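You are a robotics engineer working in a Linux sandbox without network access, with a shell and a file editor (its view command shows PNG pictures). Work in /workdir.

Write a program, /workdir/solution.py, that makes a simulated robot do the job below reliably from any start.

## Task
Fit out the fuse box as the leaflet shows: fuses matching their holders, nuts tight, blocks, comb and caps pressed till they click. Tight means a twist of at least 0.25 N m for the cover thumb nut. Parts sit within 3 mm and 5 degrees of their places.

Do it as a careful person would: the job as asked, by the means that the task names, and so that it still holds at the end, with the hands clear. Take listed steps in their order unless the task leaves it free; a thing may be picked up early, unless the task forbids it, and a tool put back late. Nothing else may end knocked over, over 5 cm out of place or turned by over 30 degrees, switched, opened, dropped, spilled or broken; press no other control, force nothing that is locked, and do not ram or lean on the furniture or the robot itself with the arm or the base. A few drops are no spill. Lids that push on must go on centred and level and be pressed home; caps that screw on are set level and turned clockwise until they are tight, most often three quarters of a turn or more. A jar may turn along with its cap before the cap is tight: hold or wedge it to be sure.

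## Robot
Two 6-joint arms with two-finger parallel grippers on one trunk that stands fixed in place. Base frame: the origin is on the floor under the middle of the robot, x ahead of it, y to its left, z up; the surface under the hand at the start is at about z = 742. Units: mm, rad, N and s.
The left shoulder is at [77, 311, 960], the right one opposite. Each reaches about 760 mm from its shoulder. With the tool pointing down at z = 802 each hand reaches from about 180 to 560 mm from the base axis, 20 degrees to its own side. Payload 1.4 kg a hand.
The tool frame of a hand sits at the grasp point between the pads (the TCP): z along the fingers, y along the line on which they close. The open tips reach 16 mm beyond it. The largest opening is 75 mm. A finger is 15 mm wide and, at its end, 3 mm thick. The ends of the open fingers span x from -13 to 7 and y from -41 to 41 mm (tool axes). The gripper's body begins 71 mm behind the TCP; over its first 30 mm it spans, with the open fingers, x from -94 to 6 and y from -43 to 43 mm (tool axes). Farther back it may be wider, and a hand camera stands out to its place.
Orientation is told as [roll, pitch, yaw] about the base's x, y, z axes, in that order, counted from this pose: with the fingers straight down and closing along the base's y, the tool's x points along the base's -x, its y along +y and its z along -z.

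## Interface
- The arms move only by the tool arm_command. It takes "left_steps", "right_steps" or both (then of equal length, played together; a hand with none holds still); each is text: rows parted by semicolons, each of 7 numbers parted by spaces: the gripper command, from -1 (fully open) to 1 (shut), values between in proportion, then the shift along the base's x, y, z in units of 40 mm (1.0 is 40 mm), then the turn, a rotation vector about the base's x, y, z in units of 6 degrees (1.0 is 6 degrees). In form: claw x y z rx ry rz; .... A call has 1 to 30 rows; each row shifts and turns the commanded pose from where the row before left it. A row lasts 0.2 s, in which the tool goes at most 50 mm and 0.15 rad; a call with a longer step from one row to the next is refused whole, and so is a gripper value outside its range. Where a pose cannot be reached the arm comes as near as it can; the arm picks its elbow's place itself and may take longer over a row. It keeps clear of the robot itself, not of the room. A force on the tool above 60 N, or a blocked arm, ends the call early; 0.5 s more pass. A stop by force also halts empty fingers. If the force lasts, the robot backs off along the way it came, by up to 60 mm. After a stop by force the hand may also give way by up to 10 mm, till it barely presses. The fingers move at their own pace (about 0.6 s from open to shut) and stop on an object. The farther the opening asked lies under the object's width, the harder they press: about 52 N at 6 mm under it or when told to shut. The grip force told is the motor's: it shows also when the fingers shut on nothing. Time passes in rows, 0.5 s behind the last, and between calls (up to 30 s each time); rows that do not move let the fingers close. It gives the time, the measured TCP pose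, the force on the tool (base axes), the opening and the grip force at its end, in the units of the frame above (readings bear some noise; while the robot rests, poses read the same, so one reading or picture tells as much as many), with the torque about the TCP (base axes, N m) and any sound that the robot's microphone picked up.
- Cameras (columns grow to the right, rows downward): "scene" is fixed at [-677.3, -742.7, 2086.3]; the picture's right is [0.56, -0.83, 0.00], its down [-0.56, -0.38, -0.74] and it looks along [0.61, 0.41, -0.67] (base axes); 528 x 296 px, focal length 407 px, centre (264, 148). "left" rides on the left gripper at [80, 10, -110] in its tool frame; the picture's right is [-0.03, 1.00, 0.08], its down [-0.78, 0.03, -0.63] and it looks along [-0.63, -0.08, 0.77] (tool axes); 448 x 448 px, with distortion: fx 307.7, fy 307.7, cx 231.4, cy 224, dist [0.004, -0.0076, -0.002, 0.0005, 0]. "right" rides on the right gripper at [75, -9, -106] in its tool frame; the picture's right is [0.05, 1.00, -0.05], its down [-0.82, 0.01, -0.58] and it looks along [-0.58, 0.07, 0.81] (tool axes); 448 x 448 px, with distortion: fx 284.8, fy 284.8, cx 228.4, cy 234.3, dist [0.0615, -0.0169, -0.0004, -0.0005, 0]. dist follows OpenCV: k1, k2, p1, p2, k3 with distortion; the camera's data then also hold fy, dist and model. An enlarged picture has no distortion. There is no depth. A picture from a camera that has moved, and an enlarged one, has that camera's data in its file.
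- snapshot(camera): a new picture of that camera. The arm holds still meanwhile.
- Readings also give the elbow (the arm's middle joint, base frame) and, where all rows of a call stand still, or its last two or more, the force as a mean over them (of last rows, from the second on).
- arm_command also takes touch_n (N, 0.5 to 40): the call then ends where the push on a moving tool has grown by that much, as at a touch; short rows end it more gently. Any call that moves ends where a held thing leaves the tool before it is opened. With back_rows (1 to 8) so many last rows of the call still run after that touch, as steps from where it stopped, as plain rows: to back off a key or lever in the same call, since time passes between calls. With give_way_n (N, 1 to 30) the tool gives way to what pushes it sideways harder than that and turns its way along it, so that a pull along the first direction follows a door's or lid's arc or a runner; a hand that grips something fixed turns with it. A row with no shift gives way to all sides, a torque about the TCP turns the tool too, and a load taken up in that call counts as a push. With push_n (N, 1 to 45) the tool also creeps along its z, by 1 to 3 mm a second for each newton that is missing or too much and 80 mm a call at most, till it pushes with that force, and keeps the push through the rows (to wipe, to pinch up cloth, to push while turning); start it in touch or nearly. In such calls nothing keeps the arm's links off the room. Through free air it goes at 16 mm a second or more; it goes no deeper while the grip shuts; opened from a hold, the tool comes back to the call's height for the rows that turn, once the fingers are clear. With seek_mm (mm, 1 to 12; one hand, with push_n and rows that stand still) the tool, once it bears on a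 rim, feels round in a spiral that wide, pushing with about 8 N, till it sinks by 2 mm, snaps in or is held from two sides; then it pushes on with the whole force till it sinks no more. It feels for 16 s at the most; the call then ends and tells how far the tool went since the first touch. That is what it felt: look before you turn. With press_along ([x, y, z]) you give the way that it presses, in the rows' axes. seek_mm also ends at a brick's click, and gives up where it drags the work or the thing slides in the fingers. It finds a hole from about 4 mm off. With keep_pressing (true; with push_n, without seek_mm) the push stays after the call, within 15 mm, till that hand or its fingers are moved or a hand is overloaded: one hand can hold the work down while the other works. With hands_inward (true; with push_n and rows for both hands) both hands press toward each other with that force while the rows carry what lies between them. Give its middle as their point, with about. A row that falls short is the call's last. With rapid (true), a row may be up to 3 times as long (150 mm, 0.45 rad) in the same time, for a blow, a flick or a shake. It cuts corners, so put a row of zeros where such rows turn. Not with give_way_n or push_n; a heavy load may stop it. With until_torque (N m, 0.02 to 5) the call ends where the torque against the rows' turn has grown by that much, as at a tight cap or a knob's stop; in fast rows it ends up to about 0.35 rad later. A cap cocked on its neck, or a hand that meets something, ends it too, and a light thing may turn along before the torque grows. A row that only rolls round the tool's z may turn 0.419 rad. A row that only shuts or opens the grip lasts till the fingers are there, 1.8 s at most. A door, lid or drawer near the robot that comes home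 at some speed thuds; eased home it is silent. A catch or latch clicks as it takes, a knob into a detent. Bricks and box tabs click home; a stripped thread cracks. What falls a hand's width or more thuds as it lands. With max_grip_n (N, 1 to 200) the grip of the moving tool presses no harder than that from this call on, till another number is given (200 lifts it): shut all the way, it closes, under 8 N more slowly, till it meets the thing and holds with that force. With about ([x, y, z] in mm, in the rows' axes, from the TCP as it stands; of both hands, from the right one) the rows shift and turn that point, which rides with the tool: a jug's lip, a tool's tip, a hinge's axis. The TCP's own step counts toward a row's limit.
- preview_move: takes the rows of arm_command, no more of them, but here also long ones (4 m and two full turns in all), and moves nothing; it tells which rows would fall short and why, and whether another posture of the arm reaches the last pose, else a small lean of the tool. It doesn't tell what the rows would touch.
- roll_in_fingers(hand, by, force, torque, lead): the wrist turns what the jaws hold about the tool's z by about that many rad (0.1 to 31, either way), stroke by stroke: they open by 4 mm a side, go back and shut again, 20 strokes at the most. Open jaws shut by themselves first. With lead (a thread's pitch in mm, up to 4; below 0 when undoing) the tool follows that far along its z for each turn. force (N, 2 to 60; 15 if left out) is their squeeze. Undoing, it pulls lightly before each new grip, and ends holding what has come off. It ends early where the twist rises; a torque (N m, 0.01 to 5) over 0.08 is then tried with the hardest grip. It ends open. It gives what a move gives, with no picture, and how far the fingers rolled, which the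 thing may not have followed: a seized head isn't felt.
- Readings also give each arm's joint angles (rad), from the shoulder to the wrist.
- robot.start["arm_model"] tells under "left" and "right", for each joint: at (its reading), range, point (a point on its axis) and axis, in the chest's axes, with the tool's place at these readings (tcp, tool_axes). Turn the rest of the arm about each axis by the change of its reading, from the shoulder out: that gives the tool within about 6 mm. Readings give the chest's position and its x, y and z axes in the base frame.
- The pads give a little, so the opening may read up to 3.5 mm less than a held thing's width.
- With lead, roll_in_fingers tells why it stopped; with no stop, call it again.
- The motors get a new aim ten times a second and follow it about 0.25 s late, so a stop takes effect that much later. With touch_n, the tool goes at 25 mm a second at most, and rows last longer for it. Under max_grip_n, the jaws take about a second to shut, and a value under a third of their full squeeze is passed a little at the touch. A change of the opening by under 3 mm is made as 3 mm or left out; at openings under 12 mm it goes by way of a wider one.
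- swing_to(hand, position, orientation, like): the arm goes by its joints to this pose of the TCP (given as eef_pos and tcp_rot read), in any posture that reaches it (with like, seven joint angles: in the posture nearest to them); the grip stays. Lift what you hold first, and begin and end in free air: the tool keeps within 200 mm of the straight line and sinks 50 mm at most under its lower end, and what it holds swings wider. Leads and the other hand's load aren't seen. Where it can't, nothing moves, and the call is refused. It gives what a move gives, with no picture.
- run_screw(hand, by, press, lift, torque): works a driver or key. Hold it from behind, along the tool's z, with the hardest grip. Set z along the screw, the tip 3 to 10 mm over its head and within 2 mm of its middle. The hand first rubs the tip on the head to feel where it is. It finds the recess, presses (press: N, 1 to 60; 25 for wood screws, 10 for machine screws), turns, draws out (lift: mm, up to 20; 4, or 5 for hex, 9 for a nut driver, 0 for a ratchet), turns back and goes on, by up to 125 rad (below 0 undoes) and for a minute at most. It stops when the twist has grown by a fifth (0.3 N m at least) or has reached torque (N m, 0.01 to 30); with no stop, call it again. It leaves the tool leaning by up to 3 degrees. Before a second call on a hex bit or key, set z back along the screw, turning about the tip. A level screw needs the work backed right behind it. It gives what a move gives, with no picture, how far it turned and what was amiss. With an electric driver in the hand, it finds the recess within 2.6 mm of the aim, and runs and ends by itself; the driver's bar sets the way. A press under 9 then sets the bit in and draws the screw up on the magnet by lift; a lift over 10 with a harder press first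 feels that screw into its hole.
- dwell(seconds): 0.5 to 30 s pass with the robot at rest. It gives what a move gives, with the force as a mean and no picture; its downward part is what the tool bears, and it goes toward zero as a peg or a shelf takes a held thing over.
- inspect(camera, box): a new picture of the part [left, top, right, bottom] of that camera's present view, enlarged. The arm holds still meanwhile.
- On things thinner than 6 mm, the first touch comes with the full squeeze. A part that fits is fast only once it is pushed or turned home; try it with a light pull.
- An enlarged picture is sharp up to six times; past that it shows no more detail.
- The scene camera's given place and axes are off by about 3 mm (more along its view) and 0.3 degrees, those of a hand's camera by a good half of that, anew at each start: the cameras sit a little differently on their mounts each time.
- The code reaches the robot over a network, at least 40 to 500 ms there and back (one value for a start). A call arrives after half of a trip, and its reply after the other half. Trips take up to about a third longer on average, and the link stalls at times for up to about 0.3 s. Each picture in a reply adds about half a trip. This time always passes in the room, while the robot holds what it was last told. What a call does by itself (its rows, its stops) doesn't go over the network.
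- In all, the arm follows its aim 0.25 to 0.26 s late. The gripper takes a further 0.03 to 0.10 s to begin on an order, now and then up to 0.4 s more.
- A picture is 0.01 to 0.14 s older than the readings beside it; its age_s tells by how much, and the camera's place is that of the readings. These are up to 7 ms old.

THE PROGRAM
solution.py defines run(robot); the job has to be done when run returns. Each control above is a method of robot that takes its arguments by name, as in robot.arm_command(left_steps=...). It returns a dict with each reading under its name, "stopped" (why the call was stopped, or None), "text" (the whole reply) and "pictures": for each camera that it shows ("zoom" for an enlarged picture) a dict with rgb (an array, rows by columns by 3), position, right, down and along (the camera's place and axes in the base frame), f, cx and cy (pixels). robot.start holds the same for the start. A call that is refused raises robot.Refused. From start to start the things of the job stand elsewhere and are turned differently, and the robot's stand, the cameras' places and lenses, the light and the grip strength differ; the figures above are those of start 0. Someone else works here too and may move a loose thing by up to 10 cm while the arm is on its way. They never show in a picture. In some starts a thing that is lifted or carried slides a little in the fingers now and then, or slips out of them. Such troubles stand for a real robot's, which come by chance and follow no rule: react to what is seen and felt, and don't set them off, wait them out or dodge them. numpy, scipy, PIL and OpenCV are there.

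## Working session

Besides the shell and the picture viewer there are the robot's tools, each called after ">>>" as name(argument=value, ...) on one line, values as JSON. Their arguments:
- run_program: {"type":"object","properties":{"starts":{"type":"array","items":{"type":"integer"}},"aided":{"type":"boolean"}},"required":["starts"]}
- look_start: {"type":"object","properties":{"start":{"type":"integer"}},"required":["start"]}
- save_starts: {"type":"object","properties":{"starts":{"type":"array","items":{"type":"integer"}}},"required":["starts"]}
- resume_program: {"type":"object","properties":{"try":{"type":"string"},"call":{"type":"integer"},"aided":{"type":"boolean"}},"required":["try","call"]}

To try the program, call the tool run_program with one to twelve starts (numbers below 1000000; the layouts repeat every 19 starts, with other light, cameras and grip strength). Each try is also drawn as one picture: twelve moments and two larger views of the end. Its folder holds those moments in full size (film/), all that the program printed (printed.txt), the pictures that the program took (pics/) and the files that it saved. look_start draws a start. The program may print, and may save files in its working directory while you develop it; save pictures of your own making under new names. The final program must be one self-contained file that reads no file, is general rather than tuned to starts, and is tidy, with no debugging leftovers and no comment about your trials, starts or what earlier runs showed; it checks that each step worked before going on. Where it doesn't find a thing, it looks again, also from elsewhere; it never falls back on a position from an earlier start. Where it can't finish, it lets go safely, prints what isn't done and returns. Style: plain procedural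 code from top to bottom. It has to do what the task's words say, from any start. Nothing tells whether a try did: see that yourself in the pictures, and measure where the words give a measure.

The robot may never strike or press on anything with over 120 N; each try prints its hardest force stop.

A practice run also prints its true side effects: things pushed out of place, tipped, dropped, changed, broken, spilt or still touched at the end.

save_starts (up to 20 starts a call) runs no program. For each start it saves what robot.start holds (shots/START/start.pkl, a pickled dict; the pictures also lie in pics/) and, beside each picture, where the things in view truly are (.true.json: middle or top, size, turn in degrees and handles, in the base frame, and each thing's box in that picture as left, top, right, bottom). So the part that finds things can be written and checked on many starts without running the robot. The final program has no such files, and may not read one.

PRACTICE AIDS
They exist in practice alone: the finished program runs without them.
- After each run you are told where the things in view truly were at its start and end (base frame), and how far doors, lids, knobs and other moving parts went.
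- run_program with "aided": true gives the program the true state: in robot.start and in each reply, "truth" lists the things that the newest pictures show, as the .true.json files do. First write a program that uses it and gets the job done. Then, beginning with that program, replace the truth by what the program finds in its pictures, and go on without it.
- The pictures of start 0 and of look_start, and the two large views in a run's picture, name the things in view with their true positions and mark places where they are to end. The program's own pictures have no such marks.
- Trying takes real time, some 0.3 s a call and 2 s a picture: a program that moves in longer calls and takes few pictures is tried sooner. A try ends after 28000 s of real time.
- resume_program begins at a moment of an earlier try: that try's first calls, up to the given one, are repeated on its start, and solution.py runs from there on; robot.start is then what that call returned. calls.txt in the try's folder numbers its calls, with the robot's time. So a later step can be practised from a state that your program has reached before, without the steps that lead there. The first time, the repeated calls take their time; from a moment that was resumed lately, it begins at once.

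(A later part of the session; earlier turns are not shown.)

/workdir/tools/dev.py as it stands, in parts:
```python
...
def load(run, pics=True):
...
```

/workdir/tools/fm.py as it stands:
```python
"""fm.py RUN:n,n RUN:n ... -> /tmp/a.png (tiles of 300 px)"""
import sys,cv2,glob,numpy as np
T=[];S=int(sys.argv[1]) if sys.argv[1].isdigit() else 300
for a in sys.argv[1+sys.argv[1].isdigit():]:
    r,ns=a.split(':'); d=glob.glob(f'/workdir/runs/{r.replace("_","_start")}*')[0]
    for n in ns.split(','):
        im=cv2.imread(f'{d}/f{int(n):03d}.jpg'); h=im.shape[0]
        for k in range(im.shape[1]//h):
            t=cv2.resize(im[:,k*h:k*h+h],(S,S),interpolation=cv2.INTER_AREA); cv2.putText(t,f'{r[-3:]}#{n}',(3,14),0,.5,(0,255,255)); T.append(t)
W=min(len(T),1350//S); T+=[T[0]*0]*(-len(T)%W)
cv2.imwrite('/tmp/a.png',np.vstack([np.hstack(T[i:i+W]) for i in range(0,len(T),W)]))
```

```bash
cd /workdir && cat src/h_survey.py src/b_shapes.py
```

```text
# ---------------------------------------------------------------------------
# Looking the table over
# ---------------------------------------------------------------------------
# Where each hand looks, on its own side, and with how much roll (degrees)
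SURVEY_SPOTS = ((270, 630, -30), (500, 630, -60), (720, 600, -30), (740, 390, 0), (740, 190, -20), (740, 0, 40),
                (580, -20, 90), (580, 200, 30), (580, 420, -20), (420, 500, -40), (420, 300, 10), (420, 100, 50),
                (270, 0, -30), (270, 220, 0), (270, 440, 30))
# From which sides each hand looks at the box to learn its errors: direction, distance, roll (degrees) and elbow (rad)
BOX_TOUR = (((-1, 0.2, 0.5), 260, 0, None), ((-0.4, 1, 0.7), 220, -70, None), ((-0.2, 0.6, 1), 220, -40, 0.5),
            ((-0.2, 0, 1), 220, 40, 0.65), ((-0.4, 0, 1), 220, 80, None), ((-0.6, 0.3, 1), 220, 0, None))
# The heights on which a dropped part may land: the table, the board or the rack, the rail or the cover, the fitted cover
LEVELS = (0, 21, RAIL_Z, RIM_Z + COVER_Z)


def shoulder_side(arm, spot):
    """The direction from which an arm sees a spot with ease."""
    return unit(arm_base(arm.hand) - np.multiply(spot, (1, 1, 0)))


def nearest_arm(world, spot):
    return world.arms[int(spot[1] < 0)]


def overview(world, arm, spot, direction, roll):
    look_from(world, arm, [spot], direction, 360, roll=roll)
    return [picture(world, arm, box) for box in ((0, 0, 448, 448), (0, 0, 256, 256), (192, 0, 448, 256))]


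def with_tints(views):
    for view in views:
        view.tints = tint_map(view)
    return views


def balance_white(arm, views):
    pixels = np.concatenate([v.image[::4, ::4].reshape(-1, 3) for v in views if v.arm is arm])
    pixels = pixels[pixels.max(1) < 245]
    pixels = pixels[pixels.min(1) >= np.percentile(pixels.min(1), 92)]
    arm.gains = 1 / np.median(pixels / pixels.mean(1, keepdims=True), 0).astype(np.float32)


def read_label(world, thing, views):
    """A block looks the same from both ends but for its print. Turn its pose round if that shows at the wrong end."""
    patch = thing.size * np.array(list(itertools.product(range(-6, 7), range(-19, -9), [NOSE_Z])))
    for view in views:
        eye, ends = view.camera[:3, 3], [apply(T, patch) for T in (thing.T, thing.T @ HALF_TURN)]
        hiding = bodies_of(world) + [(solids, view.camera @ T) for solids, T in view.riders]
        shown = np.all([in_sight(eye, points, hiding).reshape(13, -1) for points in ends], (0, 2))
        at = project(view, apply(inverse(view.camera), ends)).astype(np.float32)
        if shown.sum() > 4 and 0 < at.min() < at.max() < len(view.image) and unit(eye - ends[0][0]) @ thing.T[:3, 2] > 0.2:
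            lines = cv2.remap(view.image, at[..., 0], at[..., 1], cv2.INTER_LINEAR).reshape(2, 13, -1, 3)[:, shown]
            printed, plain = np.median(length(lines.std(2)), 1) + 1
            log(thing, 'label', printed, plain, shown.mean())
            if max(printed, plain) > 3 * min(printed, plain):
                thing.T, thing.ends_known = thing.T if printed > plain else thing.T @ HALF_TURN, True


def read_ends(thing, views):
    """Only its pins tell the comb's ends apart, and only its handle the cover's. Turn the pose round if they fit better so."""
    telling, rest = ([s for s in solids_of(thing) if (s.paint in ("copper", "grey")) == tells] for tells in (True, False))
    as_found, turned_round = (fit_edges(views, telling, T, [(rest, T)], [0.1] * 6, (1,)).support for T in (thing.T, thing.T @ HALF_TURN))
    log(thing, 'ends', as_found, turned_round)
    if turned_round > as_found:
        thing.T = thing.T @ HALF_TURN
    thing.ends_known = abs(turned_round - as_found) > 0.2


def read_face(world, thing, views, support):
    """Caps and nuts are both black and round. See whether either of them, on any of its faces, fits clearly better."""
    place = shift((*centre_of(thing)[:2], world.table_z))
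    for kind in ("cap", "nut"):
        solids = shape(kind, None, thing.size)
        for rest in resting_poses(kind, solids):
            for T in place @ spin(EZ, np.arange(0, 360, 360 if abs(rest[2, 2]) > 0.5 else 30) * DEG) @ rest:
                fit = fit_edges(views, solids, T, bodies_of(world, thing), (0.2, 0.2, 15, 5, 5, 1), (6, 3, 1.5, 1))
                if fit.support > support + 0.12:
                    log(thing, 'rather', kind, T[2, 2], fit.support)
                    support, thing.T = fit.support - 0.12, laid_flat(world, thing, fit.T) if kind == thing.kind else None


def read_strips(box, views):
    """The coloured strips on the box's floor tell which way round it stands and where each holder goes."""
    points = box.size * np.array([[(a + t * (b - a), y, FLOOR_Z) for t in (0.2, 0.5, 0.8) for y in (-51, 51)]
                                  for a, b in zip(SLOT_EDGES[1:], SLOT_EDGES[2:])])
    readings = []
    for T in (box.T, box.T @ HALF_TURN):
        tints = np.concatenate([tints_at(view, apply(inverse(view.camera) @ T, points)) for view in views], 1)
        readings += [(sum((row == TINTS.index(colour)).sum() for row, colour in zip(tints, order)), order, T)
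                     for order in itertools.permutations(COLOURS)]
    _, box.colour, box.T = max(readings, key=lambda reading: reading[0])
    log(box, box.colour, sorted(int(r[0]) for r in readings)[-3:])


def examine(world, arm, thing, T):
    """Have a close look at a place where the thing may lie, and note it down if it does."""
    look, flat = [close_up(world, arm, corners_at(thing, T))], on_table(world, thing, T)
    spread = (0.2, 0.2, 5, 5, 5, 1) if flat else (3, 3, 3, 3, 3, 1.5)
    fit = fit_widely(look, solids_of(thing), T, bodies_of(world, thing), spread, (6, 3, 1.5, 1))
    log(thing, 'examine', fit.support, centre_of(thing, T), centre_of(thing, fit.T) - centre_of(thing, T), draw=(look, solids_of(thing), fit.T))
    thing.T = laid_flat(world, thing, fit.T) if flat else fit.T
    if fit.support < (0.38 if thing.kind == "nut" and flat else 0.55):
        thing.T = None
    elif thing.kind in ("cap", "nut") and fit.support < 0.7 and flat:
        read_face(world, thing, look, fit.support)
    elif thing.kind in BLOCKS and not thing.ends_known:
        read_label(world, thing, look)
    elif thing.kind in ("comb", "cover") and not thing.ends_known:
        read_ends(thing, look)
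    return look


def confirm(world, thing, T):
    centre = centre_of(thing, T)
    arm = nearest_arm(world, centre)
    direction = shoulder_side(arm, centre) + 0.9 * T[:3, 2] * (thing.kind in BLOCKS) + EZ * (thing.kind == "comb")
    look_from(world, arm, apply(T, corners_of(solids_of(thing))), direction, 260, thing)
    return examine(world, arm, thing, T)


def find_in(world, views, thorough, level=0):
    """Find the missing things in these views, the larger ones first. Returns the close looks that it took."""
    looks = []
    for (kind, _), alike in itertools.groupby([t for t in world.things if t.T is None], lambda t: (t.kind, t.colour)):
        missing, tries = list(alike), 3
        missing[0].ends_known = False
        for guess in candidates(world, views, missing[0], kind in ROUND and not thorough, level):
            centre = centre_of(missing[0], guess.T)
            if kind == "rack":
                missing[0].T = guess.T
                log(missing[0], guess.colour, guess.support, centre)
            elif all(length(centre - centre_of(t)) > 15 for t in world.things if t.T is not None):
                with suppress(Trouble):
                    looks.append(confirm(world, missing[0], guess.T))
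                tries -= missing[0].T is None
            missing = [t for t in missing if t.T is None]
            if not missing or not tries:
                break
    return looks


def search(world, near):
    """Look for the missing things: first round the given place, then all over the table."""
    places = [(x, y * side) for x, y, _ in SURVEY_SPOTS for side in (-1, 1)]
    ring = [near[:2] + step for step in np.array([(0, 0), (0, 110), (0, -110), (0, 0), (-110, 0), (110, 0)])]
    views = []
    for k, place in enumerate(ring + sorted(places, key=lambda p: length(p - near[:2]))):
        if all(t.T is not None for t in world.things):
            return
        spot = np.append(np.clip(place, (270, -650), (760, 650)), world.table_z)
        views = views[-3:] + with_tints(overview(world, nearest_arm(world, spot), spot, EZ, (-1) ** k))
        find_in(world, views, False)
        for level in LEVELS[:1 if world.unexplored or k < 2 else None]:
            find_in(world, views, True, level * world.size)
    if any(t.T is None for t in world.things):
        raise Trouble("not found: " + ", ".join(name_of(t) for t in world.things if t.T is None))


def recalibrate(world, looks):
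    things = [t for t in world.things if t.T is not None and t.kind not in ("leaflet", "rack")]
    for _ in range(2):
        calibrate(world, [s for thing in things for s in further_sightings(world, looks, thing)])
        update_cameras(looks)
        log(None, 'calibrated', 1000 * world.size, world.table_z)


def survey(world, steepness):
    """Find everything on the table, and learn on the way how the arms' readings err."""
    box, looks = world.box, []
    for thing in world.things:
        thing.T, world.unexplored = None, UNEXPLORED
    for arm, (x, y, roll) in itertools.product(world.arms, SURVEY_SPOTS):
        spot = (x, y * SIDE[arm.hand], world.table_z)
        looks.append(overview(world, arm, spot, shoulder_side(arm, spot) + steepness * EZ, roll * SIDE[arm.hand] * DEG))
    views = list(itertools.chain(*looks))
    for arm in world.arms:
        balance_white(arm, views)
    with_tints(views)
    large = [t for t in world.things if t.kind in BLOCKS + ("box", "cover")]
    sightings = [s for thing in large for s in first_sightings(world, looks, thing)]
    if box.T is None:
        raise Trouble("not found: box")
    calibrate(world, sightings)
    update_cameras(looks)
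    box.T = fit_along_rail(views[::3], box, box.T, bodies_of(world, box), (0.01, 0.01, 2, 5, 5, 0.01)).T
    recalibrate(world, looks)
    for thing in large[1:]:
        thing.T = None
    world.leaflet.T = leaflet_search([without(view, bodies_of(world)) for view in views[::3]], world.table_z)
    looks += find_in(world, views, False)
    search(world, np.array([680, 0]))
    world.unexplored = []
    read_strips(box, views)
    corners = corners_of(solids_of(box)[1:])
    for arm, ((x, y, z), distance, roll, elbow) in itertools.product(world.arms[::-1], BOX_TOUR):
        look_from(world, arm, apply(box.T, corners), (x, y * SIDE[arm.hand], z), distance, box,
                  roll=roll * SIDE[arm.hand] * DEG, elbow=elbow)
        looks.append([close_up(world, arm, apply(box.T, corners[side * corners[:, 0] > 0])) for side in (-1, 1)])
    recalibrate(world, looks)


# ---------------------------------------------------------------------------
# Shapes: each kind of thing is a list of convex solids, in mm at size 1
# ---------------------------------------------------------------------------
PAINT = {
    "white": (225, 225, 220), "grey": (95, 100, 110), "black": (35, 35, 38), "steel": (170, 170, 175),
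    "blue": (35, 75, 180), "red": (195, 35, 40), "green": (45, 140, 60), "yellow": (235, 195, 45),
    "orange": (215, 85, 35), "copper": (215, 130, 75), "board": (185, 135, 100), "pine": (240, 205, 160),
    "table": (100, 85, 75), "paper": (220, 220, 220), "gloss": (75, 78, 85),
}


def solid(corners, paint, trust=1.0):
    """A convex solid: its planes, and its edges with the two planes that meet in each."""
    corners = np.asarray(corners, float)
    hull = ConvexHull(corners)
    first, plane_of = np.unique(hull.equations.round(4) + 0.0, axis=0, return_index=True, return_inverse=True)[1:]
    planes, edges = hull.equations[first], []
    for i, neighbours in enumerate(hull.neighbors):
        for j in neighbours:
            if plane_of[i] < plane_of[j]:
                ends = corners[np.intersect1d(hull.simplices[i], hull.simplices[j])]
                edges.append([ends[0], ends[1], planes[plane_of[i], :3], planes[plane_of[j], :3]])
    middle = (corners.min(0) + corners.max(0)) / 2
    return Record(corners=corners, planes=planes, edges=np.array(edges), paint=paint, trust=trust,
                  middle=middle, radius=np.linalg.norm(corners - middle, axis=1).max())


def cuboid(x, y, z, paint, trust=1.0, bevel=0.0):
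    """A box. A range given as one number runs from its negative to it."""
    spans = np.array([(-v, v) if np.isscalar(v) else sorted(v) for v in (x, y, z)], float)
    insets = [bevel * (1 - axis) for axis in np.eye(3)] if bevel else [np.zeros(3)]
    corners = [c for inset in insets for c in itertools.product(*(spans + np.outer(inset, (1, -1))))]
    return solid(corners, paint, trust)


def turned(x, y, profile, paint, trust=1.0, sides=15):
    """A solid of revolution about z through (x, y), from its (radius, height) pairs."""
    angles = np.arange(sides) * 2 * math.pi / sides
    swell = 1 + (math.pi / sides) ** 2 / 4
    return solid([(x + swell * r * math.cos(a), y + swell * r * math.sin(a), z) for r, z in profile for a in angles],
                 paint, trust)


def rod(x, y, radius, z, paint, trust=1.0, sides=11):
    return turned(x, y, [(radius, z[0]), (radius, z[1])], paint, trust, sides)


def mark(x, y, z, paint, trust=1.0):
    return cuboid(x, y, (z - 0.1, z + 0.05), paint, trust)


COLOURS = ("blue", "red", "green", "yellow")
BLOCKS, ROUND, LARGE = ("isolator", "holder"), ("fuse", "cap", "nut"), ("box", "cover", "rack")
CLICKING = ("isolator", "holder", "comb", "cap")
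SHOULDER_Z, NOSE_Z, NOSE_Y, TERMINAL_Y = 29.8, 54.0, 22.0, 37.0
FLOOR_Z, RAIL_Z, RIM_Z, STUD_X, STUD_Z = 22.8, 30.0, 44.4, 85.0, 89.3
COVER_Z = 30.75
SLOT_EDGES = np.array([-62.5, -26.1, -4.0, 18.1, 40.2, 62.3])
COMB_PINS = (-48.0, -19.2, 2.9, 24.9, 47.0)


def block_shape(half, paint, top):
    return [cuboid(half, 45, (5.8, SHOULDER_Z), "white"), cuboid(half, NOSE_Y, (SHOULDER_Z, top), paint),
            cuboid(half, (18.2, 45), (0, 5.8), "white", 0.3, 1.1), cuboid(half, (-18.2, -45), (0, 5.8), "white", 0.3, 1.1)]


def box_shape(strips):
    solids = [cuboid(125, 90, (0, 19.6), "board", 0.2, 1.5), cuboid(102, 62, (19.6, FLOOR_Z), "white", 0.5),
              cuboid(68, 17.4, (FLOOR_Z, RAIL_Z), "grey")]
    solids += [mark((x - 6, x + 6), 2.5, RAIL_Z, "black") for x in range(-50, 51, 20)]
    for s in (-1, 1):
        solids += [cuboid((99 * s, 102 * s), 62, (FLOOR_Z, RIM_Z), "white"),
                   cuboid(99, (59 * s, 62 * s), (FLOOR_Z, RIM_Z), "white"),
                   cuboid((62.6 * s, 68.7 * s), 17.1, (29, 41.8), "grey", 0.5, 1),
                   rod(STUD_X * s, 0, 6, (FLOOR_Z, 72), "white", 0.5), rod(STUD_X * s, 0, 2.4, (72, STUD_Z), "steel", 0.5)]
        solids += [mark((a + 0.8, b - 0.8), (47.7 * s, 56.4 * s), FLOOR_Z, paint)
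                   for a, b, paint in zip(SLOT_EDGES, SLOT_EDGES[1:], strips)]
    return solids


def cover_shape():
    plate = (COVER_Z - 3, COVER_Z)
    solids = [cuboid(36.8, (-53.3, -38.4), (COVER_Z - 1, 45.4), "grey", 0.5, 1), mark(35, (-51.9, -39.7), 45.4, "white", 0.5)]
    for s in (-1, 1):
        solids += [cuboid(102, (22.9 * s, 62 * s), plate, "white"), cuboid((62.85 * s, 102 * s), 22.9, plate, "white"),
                   cuboid((99 * s, 102 * s), 62, (0, plate[0]), "white", 0.5),
                   cuboid(99, (59 * s, 62 * s), (0, plate[0]), "white", 0.5),
                   mark((STUD_X * s - 3.25, STUD_X * s + 3.25), 3.25, COVER_Z, "black")]
    return solids


@functools.lru_cache(None)
def shape(kind, colour=None, size=1.0):
    """The solids of a kind of thing, with the origin in the middle of its underside."""
    if kind == "leaflet":
        return [solid([(x, y, z) for x, z in ((0, 0), (126, 270), (170, 0)) for y in (-215, 215)], "paper")]
    if size != 1:
        return [solid(s.corners * size, s.paint, s.trust) for s in shape(kind, colour)]
    if kind == "box":
        return box_shape(("grey",) + colour if colour else ())
    if kind == "cover":
        return cover_shape()
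    if kind == "rack":
        return [cuboid(100, 45, (0, 20), "pine")]
    if kind == "isolator":
        return block_shape(17.8, "grey", 53.5) + [cuboid(13, 4.2, (52.5, 63), "black", 0.1, 1)]
    if kind == "holder":
        return block_shape(10.8, colour, NOSE_Z) + [rod(0, 0, 5.65, (NOSE_Z - 0.1, NOSE_Z + 0.05), "black")]
    if kind == "comb":
        return ([cuboid(54.5, 5, (8.6, 14.5), "orange"), cuboid(12, 4.8, (13.5, 26), "orange", 1, 1)]
                + [turned(x, 0, [(1.2, 0), (2, 3), (2, 8.6)], "copper", 0.5, 7) for x in COMB_PINS])
    if kind == "fuse":
        return [rod(0, 0, 5, (0, 9), "table", 0), rod(0, 0, 4.8, (9, 29), colour, 1, 15),
                rod(0, 0, 5, (29, 37.2), "table", 0, 15), turned(0, 0, [(5, 37.2), (4.2, 38)], "steel")]
    if kind == "cap":
        return [turned(0, 0, [(9.4, 0), (9.4, 17.6), (8, 20), (1, 21)], "black")]
    return [turned(0, 0, [(11.7, 3.6), (12.1, 4), (12.1, 13.6), (11.7, 14)], "black", 0.7),
            rod(0, 0, 11.6, (6, 14.05), "gloss", 0.7, 15), rod(0, 0, 6.9, (0, 3.6), "black", 0.3),
            rod(0, 0, 2.8, (-0.05, 14.1), "black", 2)]


def corners_of(solids):
    return np.concatenate([s.corners for s in solids])


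def middle_of(solids):
    corners = corners_of(solids)
    return (corners.min(0) + corners.max(0)) / 2


def set_on_level(solids, T):
    """The pose T, shifted to touch a level top at height 0 with its middle over the origin."""
    return shift((*-apply(T, middle_of(solids))[:2], -apply(T, corners_of(solids))[:, 2].min())) @ T


def resting_poses(kind, solids):
    """The ways a thing can lie on a level top; upright comes first."""
    turns = {"holder": [(EY, 90), (EY, 180), (EX, 90)], "isolator": [(EY, 90), (EX, 90)], "fuse": [(EY, 90)],
             "cap": [(EY, 90), (EY, 180)], "nut": [(EY, 90), (EY, 180)], "comb": [(EX, 90), (EX, -90)]}.get(kind, [])
    return [set_on_level(solids, spin(axis, angle * DEG)) for axis, angle in [(EZ, 0)] * (kind != "comb") + turns]


@functools.lru_cache(None)
def gripper_shape(gap):
    """What the gripper hides from its own camera, with a margin."""
    solids = [cuboid((-94, 8), 65, (-100, -60), "black", 0)]
    for s in (-1, 1):
        cuts = [[(x, s * (gap / 2 + y), z) for x in (back, 9) for y in (-2, thick)]
                for z, back, thick in ((19, -8, 5), (-12, -37, 11), (-45, -80, 25), (-70, -92, 25))]
        solids += [solid(cuts[0] + cuts[1], "black", 0), solid(cuts[1] + cuts[2] + cuts[3], "black", 0)]
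    return solids
```

```bash
cd /workdir && cat tools/lg.sh; tools/lg.sh 041_start218 0 9999 'LEG|DONE|MISS|TROU|SLIDE|DRAG|closed|>>' | cut -c1-190 | head -70
```

```text
#!/bin/bash
# lg.sh RUN FROM TO [regex]
cat /workdir/runs/$1*/log.txt | awk -v a=${2:-0} -v b=${3:-99999} '($1+0>=a && $1+0<=b) || ($1+0==0 && b==99999)' | grep -E "${4:-.}" | grep -v '^    ' | cut -c1-150
197 isol LEG left 2.1 table .00 46.1 [372 159] 
207 isol closed 46.0 46.1 [0.1 0.1 0.2 -0.2 0.1 1.2] 
219 rhold LEG left 2.1 table 5.0 46.1 [402 -8.0] 
231 rhold closed 46.0 46.1 [0.1 -0.1 0.2 -0.7 -1.9 0.7] 
246 cap LEG right .08 table .00 19.7 [416 -98] 
260 cap closed 19.0 19.7 [-0.4 -0.1 -0.0 -0.3 1.8 2.8] 
274 box SLIDE -91.7 ('left', array([ 0.34,  0.  , -0.94])) 
301 box SLIDE -62.7 ('left', array([ 0.26,  0.01, -0.97])) 
324 box SLIDE -40.2 ('left', array([ 0.17,  0.02, -0.98])) 
347 box SLIDE -22.8 ('left', array([ 0.09,  0.01, -1.  ])) 
347  TROUBLE the box could not be slid to its place @ make_room slide_box 
354 box SLIDE -21.5 ('left', array([ 0.09,  0.01, -1.  ])) 
373 nut LEG left inf table 62.0 30 [740 -72] 
373 nut DRAG [-60 -40 0.0] right [0.8 0.3 -0.5] [15.8 10.5 10.3] 
397 nut LEG right .86 table 35.0 25.8 [650 -97] 
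406 nut closed 25.1 25.8 [-0.0 -0.1 -0.1 -0.2 1.1 0.9] 
418 comb LEG left 8.3 table 46.0 8 [772 294] 
430 comb closed 5.3 8 [-0.2 -0.4 0.2 -3.3 2.0 -1.2] 
448 isol LEG left 4.5 table 20.0 46.1 [268 401] 
459 isol closed 46.0 46.1 [-0.1 -0.1 0.2 -0.6 -0.2 1.0] 
473 isol LEG right 2.7 table 45.0 46.1 [310 229] 
482 isol closed 46.0 46.1 [-0.0 0.1 -0.3 0.6 1.0 0.7] 
499 isol LEG left .16 seat .00 46.1 [294 -0.3] 
510 isol closed 46.0 46.1 [0.0 -0.0 0.0 0.5 -0.0 0.3] 
544  >> heard: snap 
547 isol DONE T? 
547 bhold LEG left 2.1 table .00 46.1 [389 376] 
557 bhold closed 46.0 46.1 [0.0 -0.1 -0.2 -0.2 -0.3 0.7] 
571 bhold LEG left 2.3 table 20.0 46.1 [359 381] 
580 bhold closed 46.0 46.1 [-0.0 -0.0 0.1 0.1 0.2 0.6] 
593 bhold LEG left 2.3 table 20.0 46.1 [359 380] 
603 bhold closed 46.0 46.1 [-0.4 0.1 -0.2 -0.2 1.1 1.5] 
617 bhold LEG left 2.5 table 20.0 46.1 [360 381] 
620 bhold LEG left 4.4 table .00 46.1 [361 379] 
632 bhold closed 46.0 46.1 [-0.1 0.1 0.1 0.0 -0.9 0.4] 
646 bhold LEG right 2.8 table 45.0 46.1 [289 -0.4] 
657 bhold closed 46.0 46.1 [0.1 -0.1 -0.0 0.6 -0.1 0.8] 
671 bhold LEG left .21 seat 5.0 46.1 [290 -0.1] 
683 bhold closed 46.0 46.1 [0.1 0.2 -0.2 0.3 0.2 1.4] 
724  >> heard: snap 
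727 bhold DONE T? 
727 rhold LEG left 3.2 table 35.0 46.1 [329 520] 
737 rhold closed 46.0 46.1 [0.2 -0.1 0.0 -0.2 -0.7 -0.1] 
752 rhold LEG left .53 seat 10.0 46.1 [291 -1.0] 
763 rhold closed 46.0 46.1 [-0.0 -0.0 0.1 1.1 -0.2 0.4] 
804  >> heard: snap 
807 rhold DONE T? 
807 ghold LEG left 2.1 table .00 46.1 [486 237] 
822 ghold closed 46.0 46.1 [-0.0 0.1 0.2 -0.9 0.2 1.2] 
835 ghold LEG left 1.1 table 35.0 46.1 [359 381] 
848 ghold closed 46.0 46.1 [-0.0 0.1 -0.1 0.3 -0.3 0.6] 
1154  TROUBLE not found: green holder, comb @ fit_part deliver search 
1453  TROUBLE not found: green holder, comb @ fit_part deliver search 
1740  TROUBLE not found: green holder, comb @ fit_part deliver search 
2051  TROUBLE not found: green holder, comb @ fit_part deliver search 
2346  TROUBLE not found: green holder, comb @ fit_part deliver search 
2392 ghold LEG right .43 seat 5.0 46.1 [318 -283] 
2406 ghold closed 47.1 46.1 [-1.2 1.9 -0.1 4.7 3.7 -2.2] 
2435  >> heard: snap 
2438 ghold DONE T? 
2438 yhold LEG left 4.7 table 20.0 46.1 [538 547] 
2451 yhold closed 46.0 46.1 [-0.1 0.0 0.1 -0.3 0.8 2.3] 
2468 yhold LEG right 2.9 table 45.0 46.1 [291 -2.5] 
2481 yhold closed 46.0 46.1 [-0.2 0.1 -0.2 -0.4 -0.5 0.4] 
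2495 yhold LEG right .28 seat 5.0 46.1 [411 -278] 
2506 yhold closed 46.0 46.1 [-0.3 -0.3 0.1 -0.3 0.8 1.3] 
2538  >> heard: snap 
2541 yhold DONE T? 
2541 comb LEG right 4.8 hand 5.0 6.2 [283 -309] 
2554 comb closed 14.8 6.2 [-0.3 -0.0 -0.2 -0.1 1.2 0.3] 
```

```bash
cd /workdir && tools/lg.sh 041_start227 0 9999 'LEG|DONE|MISS|TROU|SLIDE|DRAG|closed|>>' | cut -c1-190 | head -50
```

```text
203 bfuse LEG right .07 table .00 9.6 [412 -142] 
211 bfuse closed 8.8 9.6 [0.2 0.1 0.1 0.6 -1.9 2.5] 
222 rhold LEG left 1.2 table 45.0 42.1 [392 19.7] 
234 rhold closed 41.8 42.1 [0.1 -0.5 -0.1 -1.4 -0.3 0.4] 
235  >> stopped in row 4 (left hand): the held thing left the tool; the commanded pose is now the measured one 
236  TROUBLE stopped in row 4 (left hand): the held thing left the tool; the commanded pose is now the measured one @ make_room deliver pick_up withdr
243 box SLIDE -61.5 ('right', array([ 0.17, -0.  , -0.98])) 
260 nut LEG left inf table 62.0 28 [393 219] 
260 yhold LEG left 1.6 table 45.0 42.1 [360 208] 
273 yhold closed 41.8 42.1 [0.0 0.0 -0.2 -0.6 0.0 0.1] 
286 nut LEG left .07 table .00 23.5 [393 219] 
316 nut LEG left inf table 62.0 28 [530 62] 
316 ghold LEG left .15 table 5.0 42.1 [507 67] 
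328 ghold closed 41.8 42.1 [-0.3 -0.1 -0.0 -1.3 1.1 2.5] 
340 nut LEG left .16 table 5.0 23.5 [530 62] 
355 nut LEG left inf table 62.0 31 [497 164] 
355 bhold LEG left 2.1 table .00 42.1 [485 157] 
365 bhold closed 41.8 42.1 [0.4 0.2 -0.2 1.2 -1.8 2.7] 
380 nut LEG left 2.1 table .00 23.5 [497 164] 
442 nut LEG left inf table 62.0 28 [408 328] 
442 isol LEG left .08 table .00 42.1 [434 330] 
450 isol closed 41.5 42.1 [0.0 0.1 0.0 0.5 0.1 -0.5] 
464 nut LEG left .06 table .00 23.5 [408 328] 
483 nut LEG left inf table 62.0 31 [299 307] 
483 yhold LEG left .08 table .00 42.1 [310 400] 
492 yhold closed 42.2 42.1 [-0.1 -0.2 -0.2 0.3 0.7 0.8] 
506 nut LEG left inf table 62.0 31 [299 307] 
506 yhold LEG left .18 table 5.0 42.1 [360 391] 
515 yhold closed 41.8 42.1 [0.0 0.0 0.0 -0.8 0.2 1.0] 
527 nut LEG left inf table 62.0 31 [299 307] 
527 yhold LEG left .19 table 15.0 42.1 [359 389] 
539 yhold closed 41.8 42.1 [-0.1 -0.0 0.1 -1.0 0.7 0.4] 
551 nut LEG left inf table 62.0 31 [299 307] 
551 yhold LEG left .31 table 20.0 42.1 [360 390] 
559 yhold closed 41.8 42.1 [-0.0 0.0 0.0 -0.3 -0.2 0.9] 
573 nut LEG left inf table 62.0 31 [299 307] 
573 yhold LEG left .29 table 20.0 42.1 [359 391] 
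579 yhold closed 41.8 42.1 [-0.1 0.1 -0.1 -0.2 -0.2 -1.2] 
592 nut LEG left inf table 62.0 31 [299 307] 
592 yhold LEG left .41 table 25.0 42.1 [358 390] 
600 yhold closed 41.8 42.1 [-0.2 0.1 -0.0 -1.0 0.2 0.7] 
603  >> stopped in row 4 (left hand): the held thing left the tool; the commanded pose is now the measured one 
604  TROUBLE stopped in row 4 (left hand): the held thing left the tool; the commanded pose is now the measured one @ make_room deliver free_up delive
611 rhold LEG right 1.2 table 35.0 42.1 [383 18.7] 
623 rhold closed 41.8 42.1 [-0.1 0.0 -0.2 -0.3 0.0 0.8] 
637 nut LEG left inf table 62.0 31 [299 307] 
637 nut DRAG [-40 200 0.0] left [-0.3 0.6 -0.8] [1.5 -7.5 43] 
689 nut LEG left .09 table .00 23.5 [297 326] 
717 nut LEG left .09 table .00 23.5 [296 326] 
746 nut LEG left .09 table .00 23.5 [296 325] 
```

```bash
cd /workdir && tools/lg.sh 041_start218 418 448 'comb' | cut -c1-190; tools/lg.sh 041_start218 547 640 'LEG|label|exam' | cut -c1-190;  tools/lg.sh 041_start218 835 900 'ghold|comb' | cut -c1-190
```

```text
418 comb LEG left 8.3 table 46.0 8 [772 294] 
422 comb examine .68 [772 294 742] [1.4 -1.7 -1.1] #40
430 comb closed 5.3 8 [-0.2 -0.4 0.2 -3.3 2.0 -1.2] 
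432 comb in hand .34 [10.5 1.2 -2.9 3.2 6.7 1.0] #41
436 comb in hand .39 [10.1 0.2 -3.0 2.8 6.3 1.4] #42
448 comb examine .15 [280 -291 742] [-0.0 -0.9 1.0] #43
547 bhold LEG left 2.1 table .00 46.1 [389 376] 
551 bhold examine .97 [389 376 748] [0.7 -0.1 0.4] #57
571 bhold examine .96 [360 380 748] [-0.8 1.2 0.7] #60
571 bhold LEG left 2.3 table 20.0 46.1 [359 381] 
574 bhold examine .96 [359 381 748] [0.3 -0.9 0.4] #61
593 bhold examine .96 [359 380 748] [-0.4 -0.3 0.7] #64
593 bhold LEG left 2.3 table 20.0 46.1 [359 380] 
597 bhold examine .99 [359 380 748] [0.1 -1.3 1.1] #65
617 bhold examine .99 [361 381 748] [-1.1 -0.0 1.3] #68
617 bhold LEG left 2.5 table 20.0 46.1 [360 381] 
620 bhold examine .83 [360 381 748] [1.1 -1.7 -0.3] #69
620 bhold label 3.5 88.7 1.0 
620 bhold LEG left 4.4 table .00 46.1 [361 379] 
622 bhold examine .96 [361 379 748] [-0.6 2.5 0.9] #70
835 ghold examine .90 [359 381 748] [0.2 0.5 1.1] #97
835 ghold LEG left 1.1 table 35.0 46.1 [359 381] 
841 ghold examine .83 [359 381 748] [-0.4 -0.6 1.2] #98
848 ghold closed 46.0 46.1 [-0.0 0.1 -0.1 0.3 -0.3 0.6] 
850 ghold in hand .95 [-0.1 0.9 -0.1 -1.0 0.0 1.6] #99
854 ghold in hand .73 [-0.0 -2.0 -0.0 0.6 0.0 -0.9] #100
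865 ghold examine .37 [312 -287 765] [14.4 16.1 7.5] #101
873 ghold examine .45 [316 -284 765] [2.8 0.2 0.8] #102
875 ghold examine .45 [316 -284 765] [2.8 0.2 1.0] #103
877 ghold examine .40 [309 -289 765] [-3.5 1.6 0.2] #104
879 comb examine .22 [299 -260 742] [0.3 -3.7 -0.1] #105
881 comb examine .23 [273 -345 742] [0.6 -0.5 -0.2] #106
883 ghold examine .44 [316 -284 765] [2.4 1.4 1.4] #107
885 ghold examine .45 [316 -284 765] [2.4 1.4 1.5] #108
887 ghold examine .40 [309 -289 765] [-3.4 1.0 0.4] #109
889 comb examine .22 [299 -260 742] [0.2 -3.6 -0.1] #110
891 comb examine .23 [273 -345 742] [0.1 -0.8 -0.1] #111
897 ghold examine .50 [318 -287 765] [0.3 2.4 2.3] #112
899 ghold examine .50 [318 -287 765] [0.3 2.5 2.1] #113
```

```bash
cd /workdir && tools/lg.sh 041_start227 0 520 'nut|cap' | cut -c1-170 | head -70
```

```text
150 cap examine .97 [396 -478 743] [-2.0 -3.3 -0.3] #12
153 cap examine .37 [514 188 743] [-10.8 -5.0 0.1] #13
156 cap examine .96 [413 -360 743] [0.4 0.1 -0.4] #14
158 cap examine .93 [461 -520 743] [-0.0 -0.6 -0.2] #15
160 cap examine .95 [457 -378 743] [1.1 0.6 -0.5] #16
163 nut examine .52 [394 205 740] [-1.3 11.0 -0.0] #17
166 nut examine .75 [440 -316 740] [0.1 -0.2 0.0] #18
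260 nut LEG left inf table 62.0 28 [393 219] 
286 nut LEG left .07 table .00 23.5 [393 219] 
290 nut examine .00 [393 220 738] [0.0 0.0 0.0] #30
296 nut examine .00 [164 136 738] [0.0 0.0 0.0] #31
298 nut examine .16 [497 195 738] [0.8 -0.2 0.1] #32
300 nut examine .09 [464 173 738] [-0.1 1.9 0.0] #33
302 nut examine .30 [444 178 743] [2.1 0.1 0.1] #34
304 nut examine .00 [165 138 743] [0.0 0.0 0.0] #35
306 nut examine .11 [161 134 738] [20.1 -0.1 0.1] #36
314 nut examine .29 [403 350 738] [-2.3 -5.2 0.0] #38
316 nut examine .47 [530 79 738] [-0.0 -17.0 0.0] #39
316 nut LEG left inf table 62.0 28 [530 62] 
340 nut LEG left .16 table 5.0 23.5 [530 62] 
343 nut examine .00 [530 62 738] [0.0 0.0 0.0] #44
349 nut examine .14 [382 45 738] [3.2 -1.4 0.0] #45
351 nut examine .32 [401 64 738] [-0.0 -14.7 0.0] #46
353 nut examine .14 [499 194 738] [-0.7 1.2 0.0] #47
355 nut examine .57 [512 157 743] [-15.8 3.5 -0.0] #48
355 nut rather nut .00 .77 
355 nut LEG left inf table 62.0 31 [497 164] 
380 nut LEG left 2.1 table .00 23.5 [497 164] 
382 nut examine .00 [497 164 743] [-2.0 0.1 -0.0] #53
388 nut examine .09 [557 190 738] [-2.4 -0.1 -0.1] #54
390 nut examine .03 [313 263 738] [-1.6 4.7 0.0] #55
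392 nut examine .01 [618 424 738] [1.0 0.2 0.0] #56
394 nut examine .31 [557 193 743] [-2.3 -3.7 0.0] #57
396 nut examine .05 [616 434 743] [0.8 1.4 0.0] #58
398 nut examine .02 [613 428 743] [3.4 -1.3 0.1] #59
404 nut examine .00 [164 130 738] [0.0 0.0 0.0] #60
406 nut examine .21 [299 372 738] [-13.5 4.7 0.0] #61
408 nut examine .28 [568 21.0 738] [-15.0 -4.9 0.1] #62
410 nut examine .02 [613 428 743] [1.9 1.8 0.0] #63
412 nut examine .12 [296 372 738] [0.3 -2.4 -0.0] #64
414 nut examine .27 [300 307 738] [1.0 0.6 -0.0] #65
420 nut examine .35 [403 63 738] [-0.8 -13.7 -0.0] #66
422 nut examine .22 [381 44 738] [2.4 -0.5 0.0] #67
424 nut examine .00 [164 130 738] [0.0 0.0 0.0] #68
426 nut examine .13 [296 372 738] [-0.7 0.5 -0.0] #69
428 nut examine .33 [300 307 738] [1.6 1.0 -0.0] #70
430 nut examine .12 [296 371 738] [-0.7 -2.8 -0.0] #71
433 nut examine .19 [481 -14.9 816] [-4.3 -7.5 -0.3] #72
440 nut examine .38 [397 55 738] [2.6 -4.5 0.1] #73
440 nut rather cap -1.0 .55 
442 nut examine .42 [409 325 738] [-1.0 3.1 0.0] #74
442 nut LEG left inf table 62.0 28 [408 328] 
464 nut LEG left .06 table .00 23.5 [408 328] 
469 nut examine .00 [408 328 738] [0.0 0.0 0.0] #79
475 nut examine .02 [575 655 738] [2.6 1.4 0.1] #80
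477 nut examine .14 [550 609 738] [17.7 3.1 0.1] #81
479 nut examine .02 [576 655 738] [1.3 0.2 0.0] #82
481 nut examine .20 [306 316 743] [-6.3 -1.3 -0.1] #83
483 nut examine .39 [302 311 738] [-2.1 -3.3 0.0] #84
483 nut rather cap 1.0 .53 
483 nut rather nut .00 .53 
483 nut LEG left inf table 62.0 31 [299 307] 
506 nut LEG left inf table 62.0 31 [299 307] 
lib.Trouble: no hand reaches the nut
```

```bash
cd /workdir && ls runs/041_start227* | head -8; python3 - <<'E'
import json,glob
for s in (18,37):
    seen={}
    for f in glob.glob(f'shots/{s}/pics/*.true.json')+glob.glob(f'shots/{s}/*.true.json'):
        d=json.load(open(f))
        for t in (d if isinstance(d,list) else d.get('things',d)):
            seen[t['name']]=t
    for n,t in seen.items(): print(s,n,{k:v for k,v in t.items() if k in('middle','top','size')})
    break
E
python3 tools/fm.py 400 041_227:17,18,30 041_218:41,43,101
```

```text
calls.txt
ck1003.pkl
ck1046.pkl
ck1086.pkl
ck1089.pkl
ck1119.pkl
ck1162.pkl
ck1182.pkl
18 blue cartridge fuse {'size': [10.0, 10.0, 36.0]}
18 red cartridge fuse {'size': [10.0, 10.0, 36.0]}
18 green cartridge fuse {'size': [10.0, 10.0, 36.0]}
18 fuse box cover {'size': [196.0, 119.0, 44.0]}
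18 blue fuse holder {'size': [21.0, 86.0, 52.0]}
18 fuse cap {'size': [18.0, 18.0, 20.0]}
18 red fuse holder {'size': [21.0, 86.0, 52.0]}
18 green fuse holder {'size': [21.0, 86.0, 52.0]}
18 yellow fuse holder {'size': [21.0, 86.0, 52.0]}
18 isolator block {'size': [34.0, 86.0, 60.0]}
18 busbar comb {'size': [104.0, 10.0, 25.0]}
18 cover thumb nut {'size': [24.0, 24.0, 13.0]}
```

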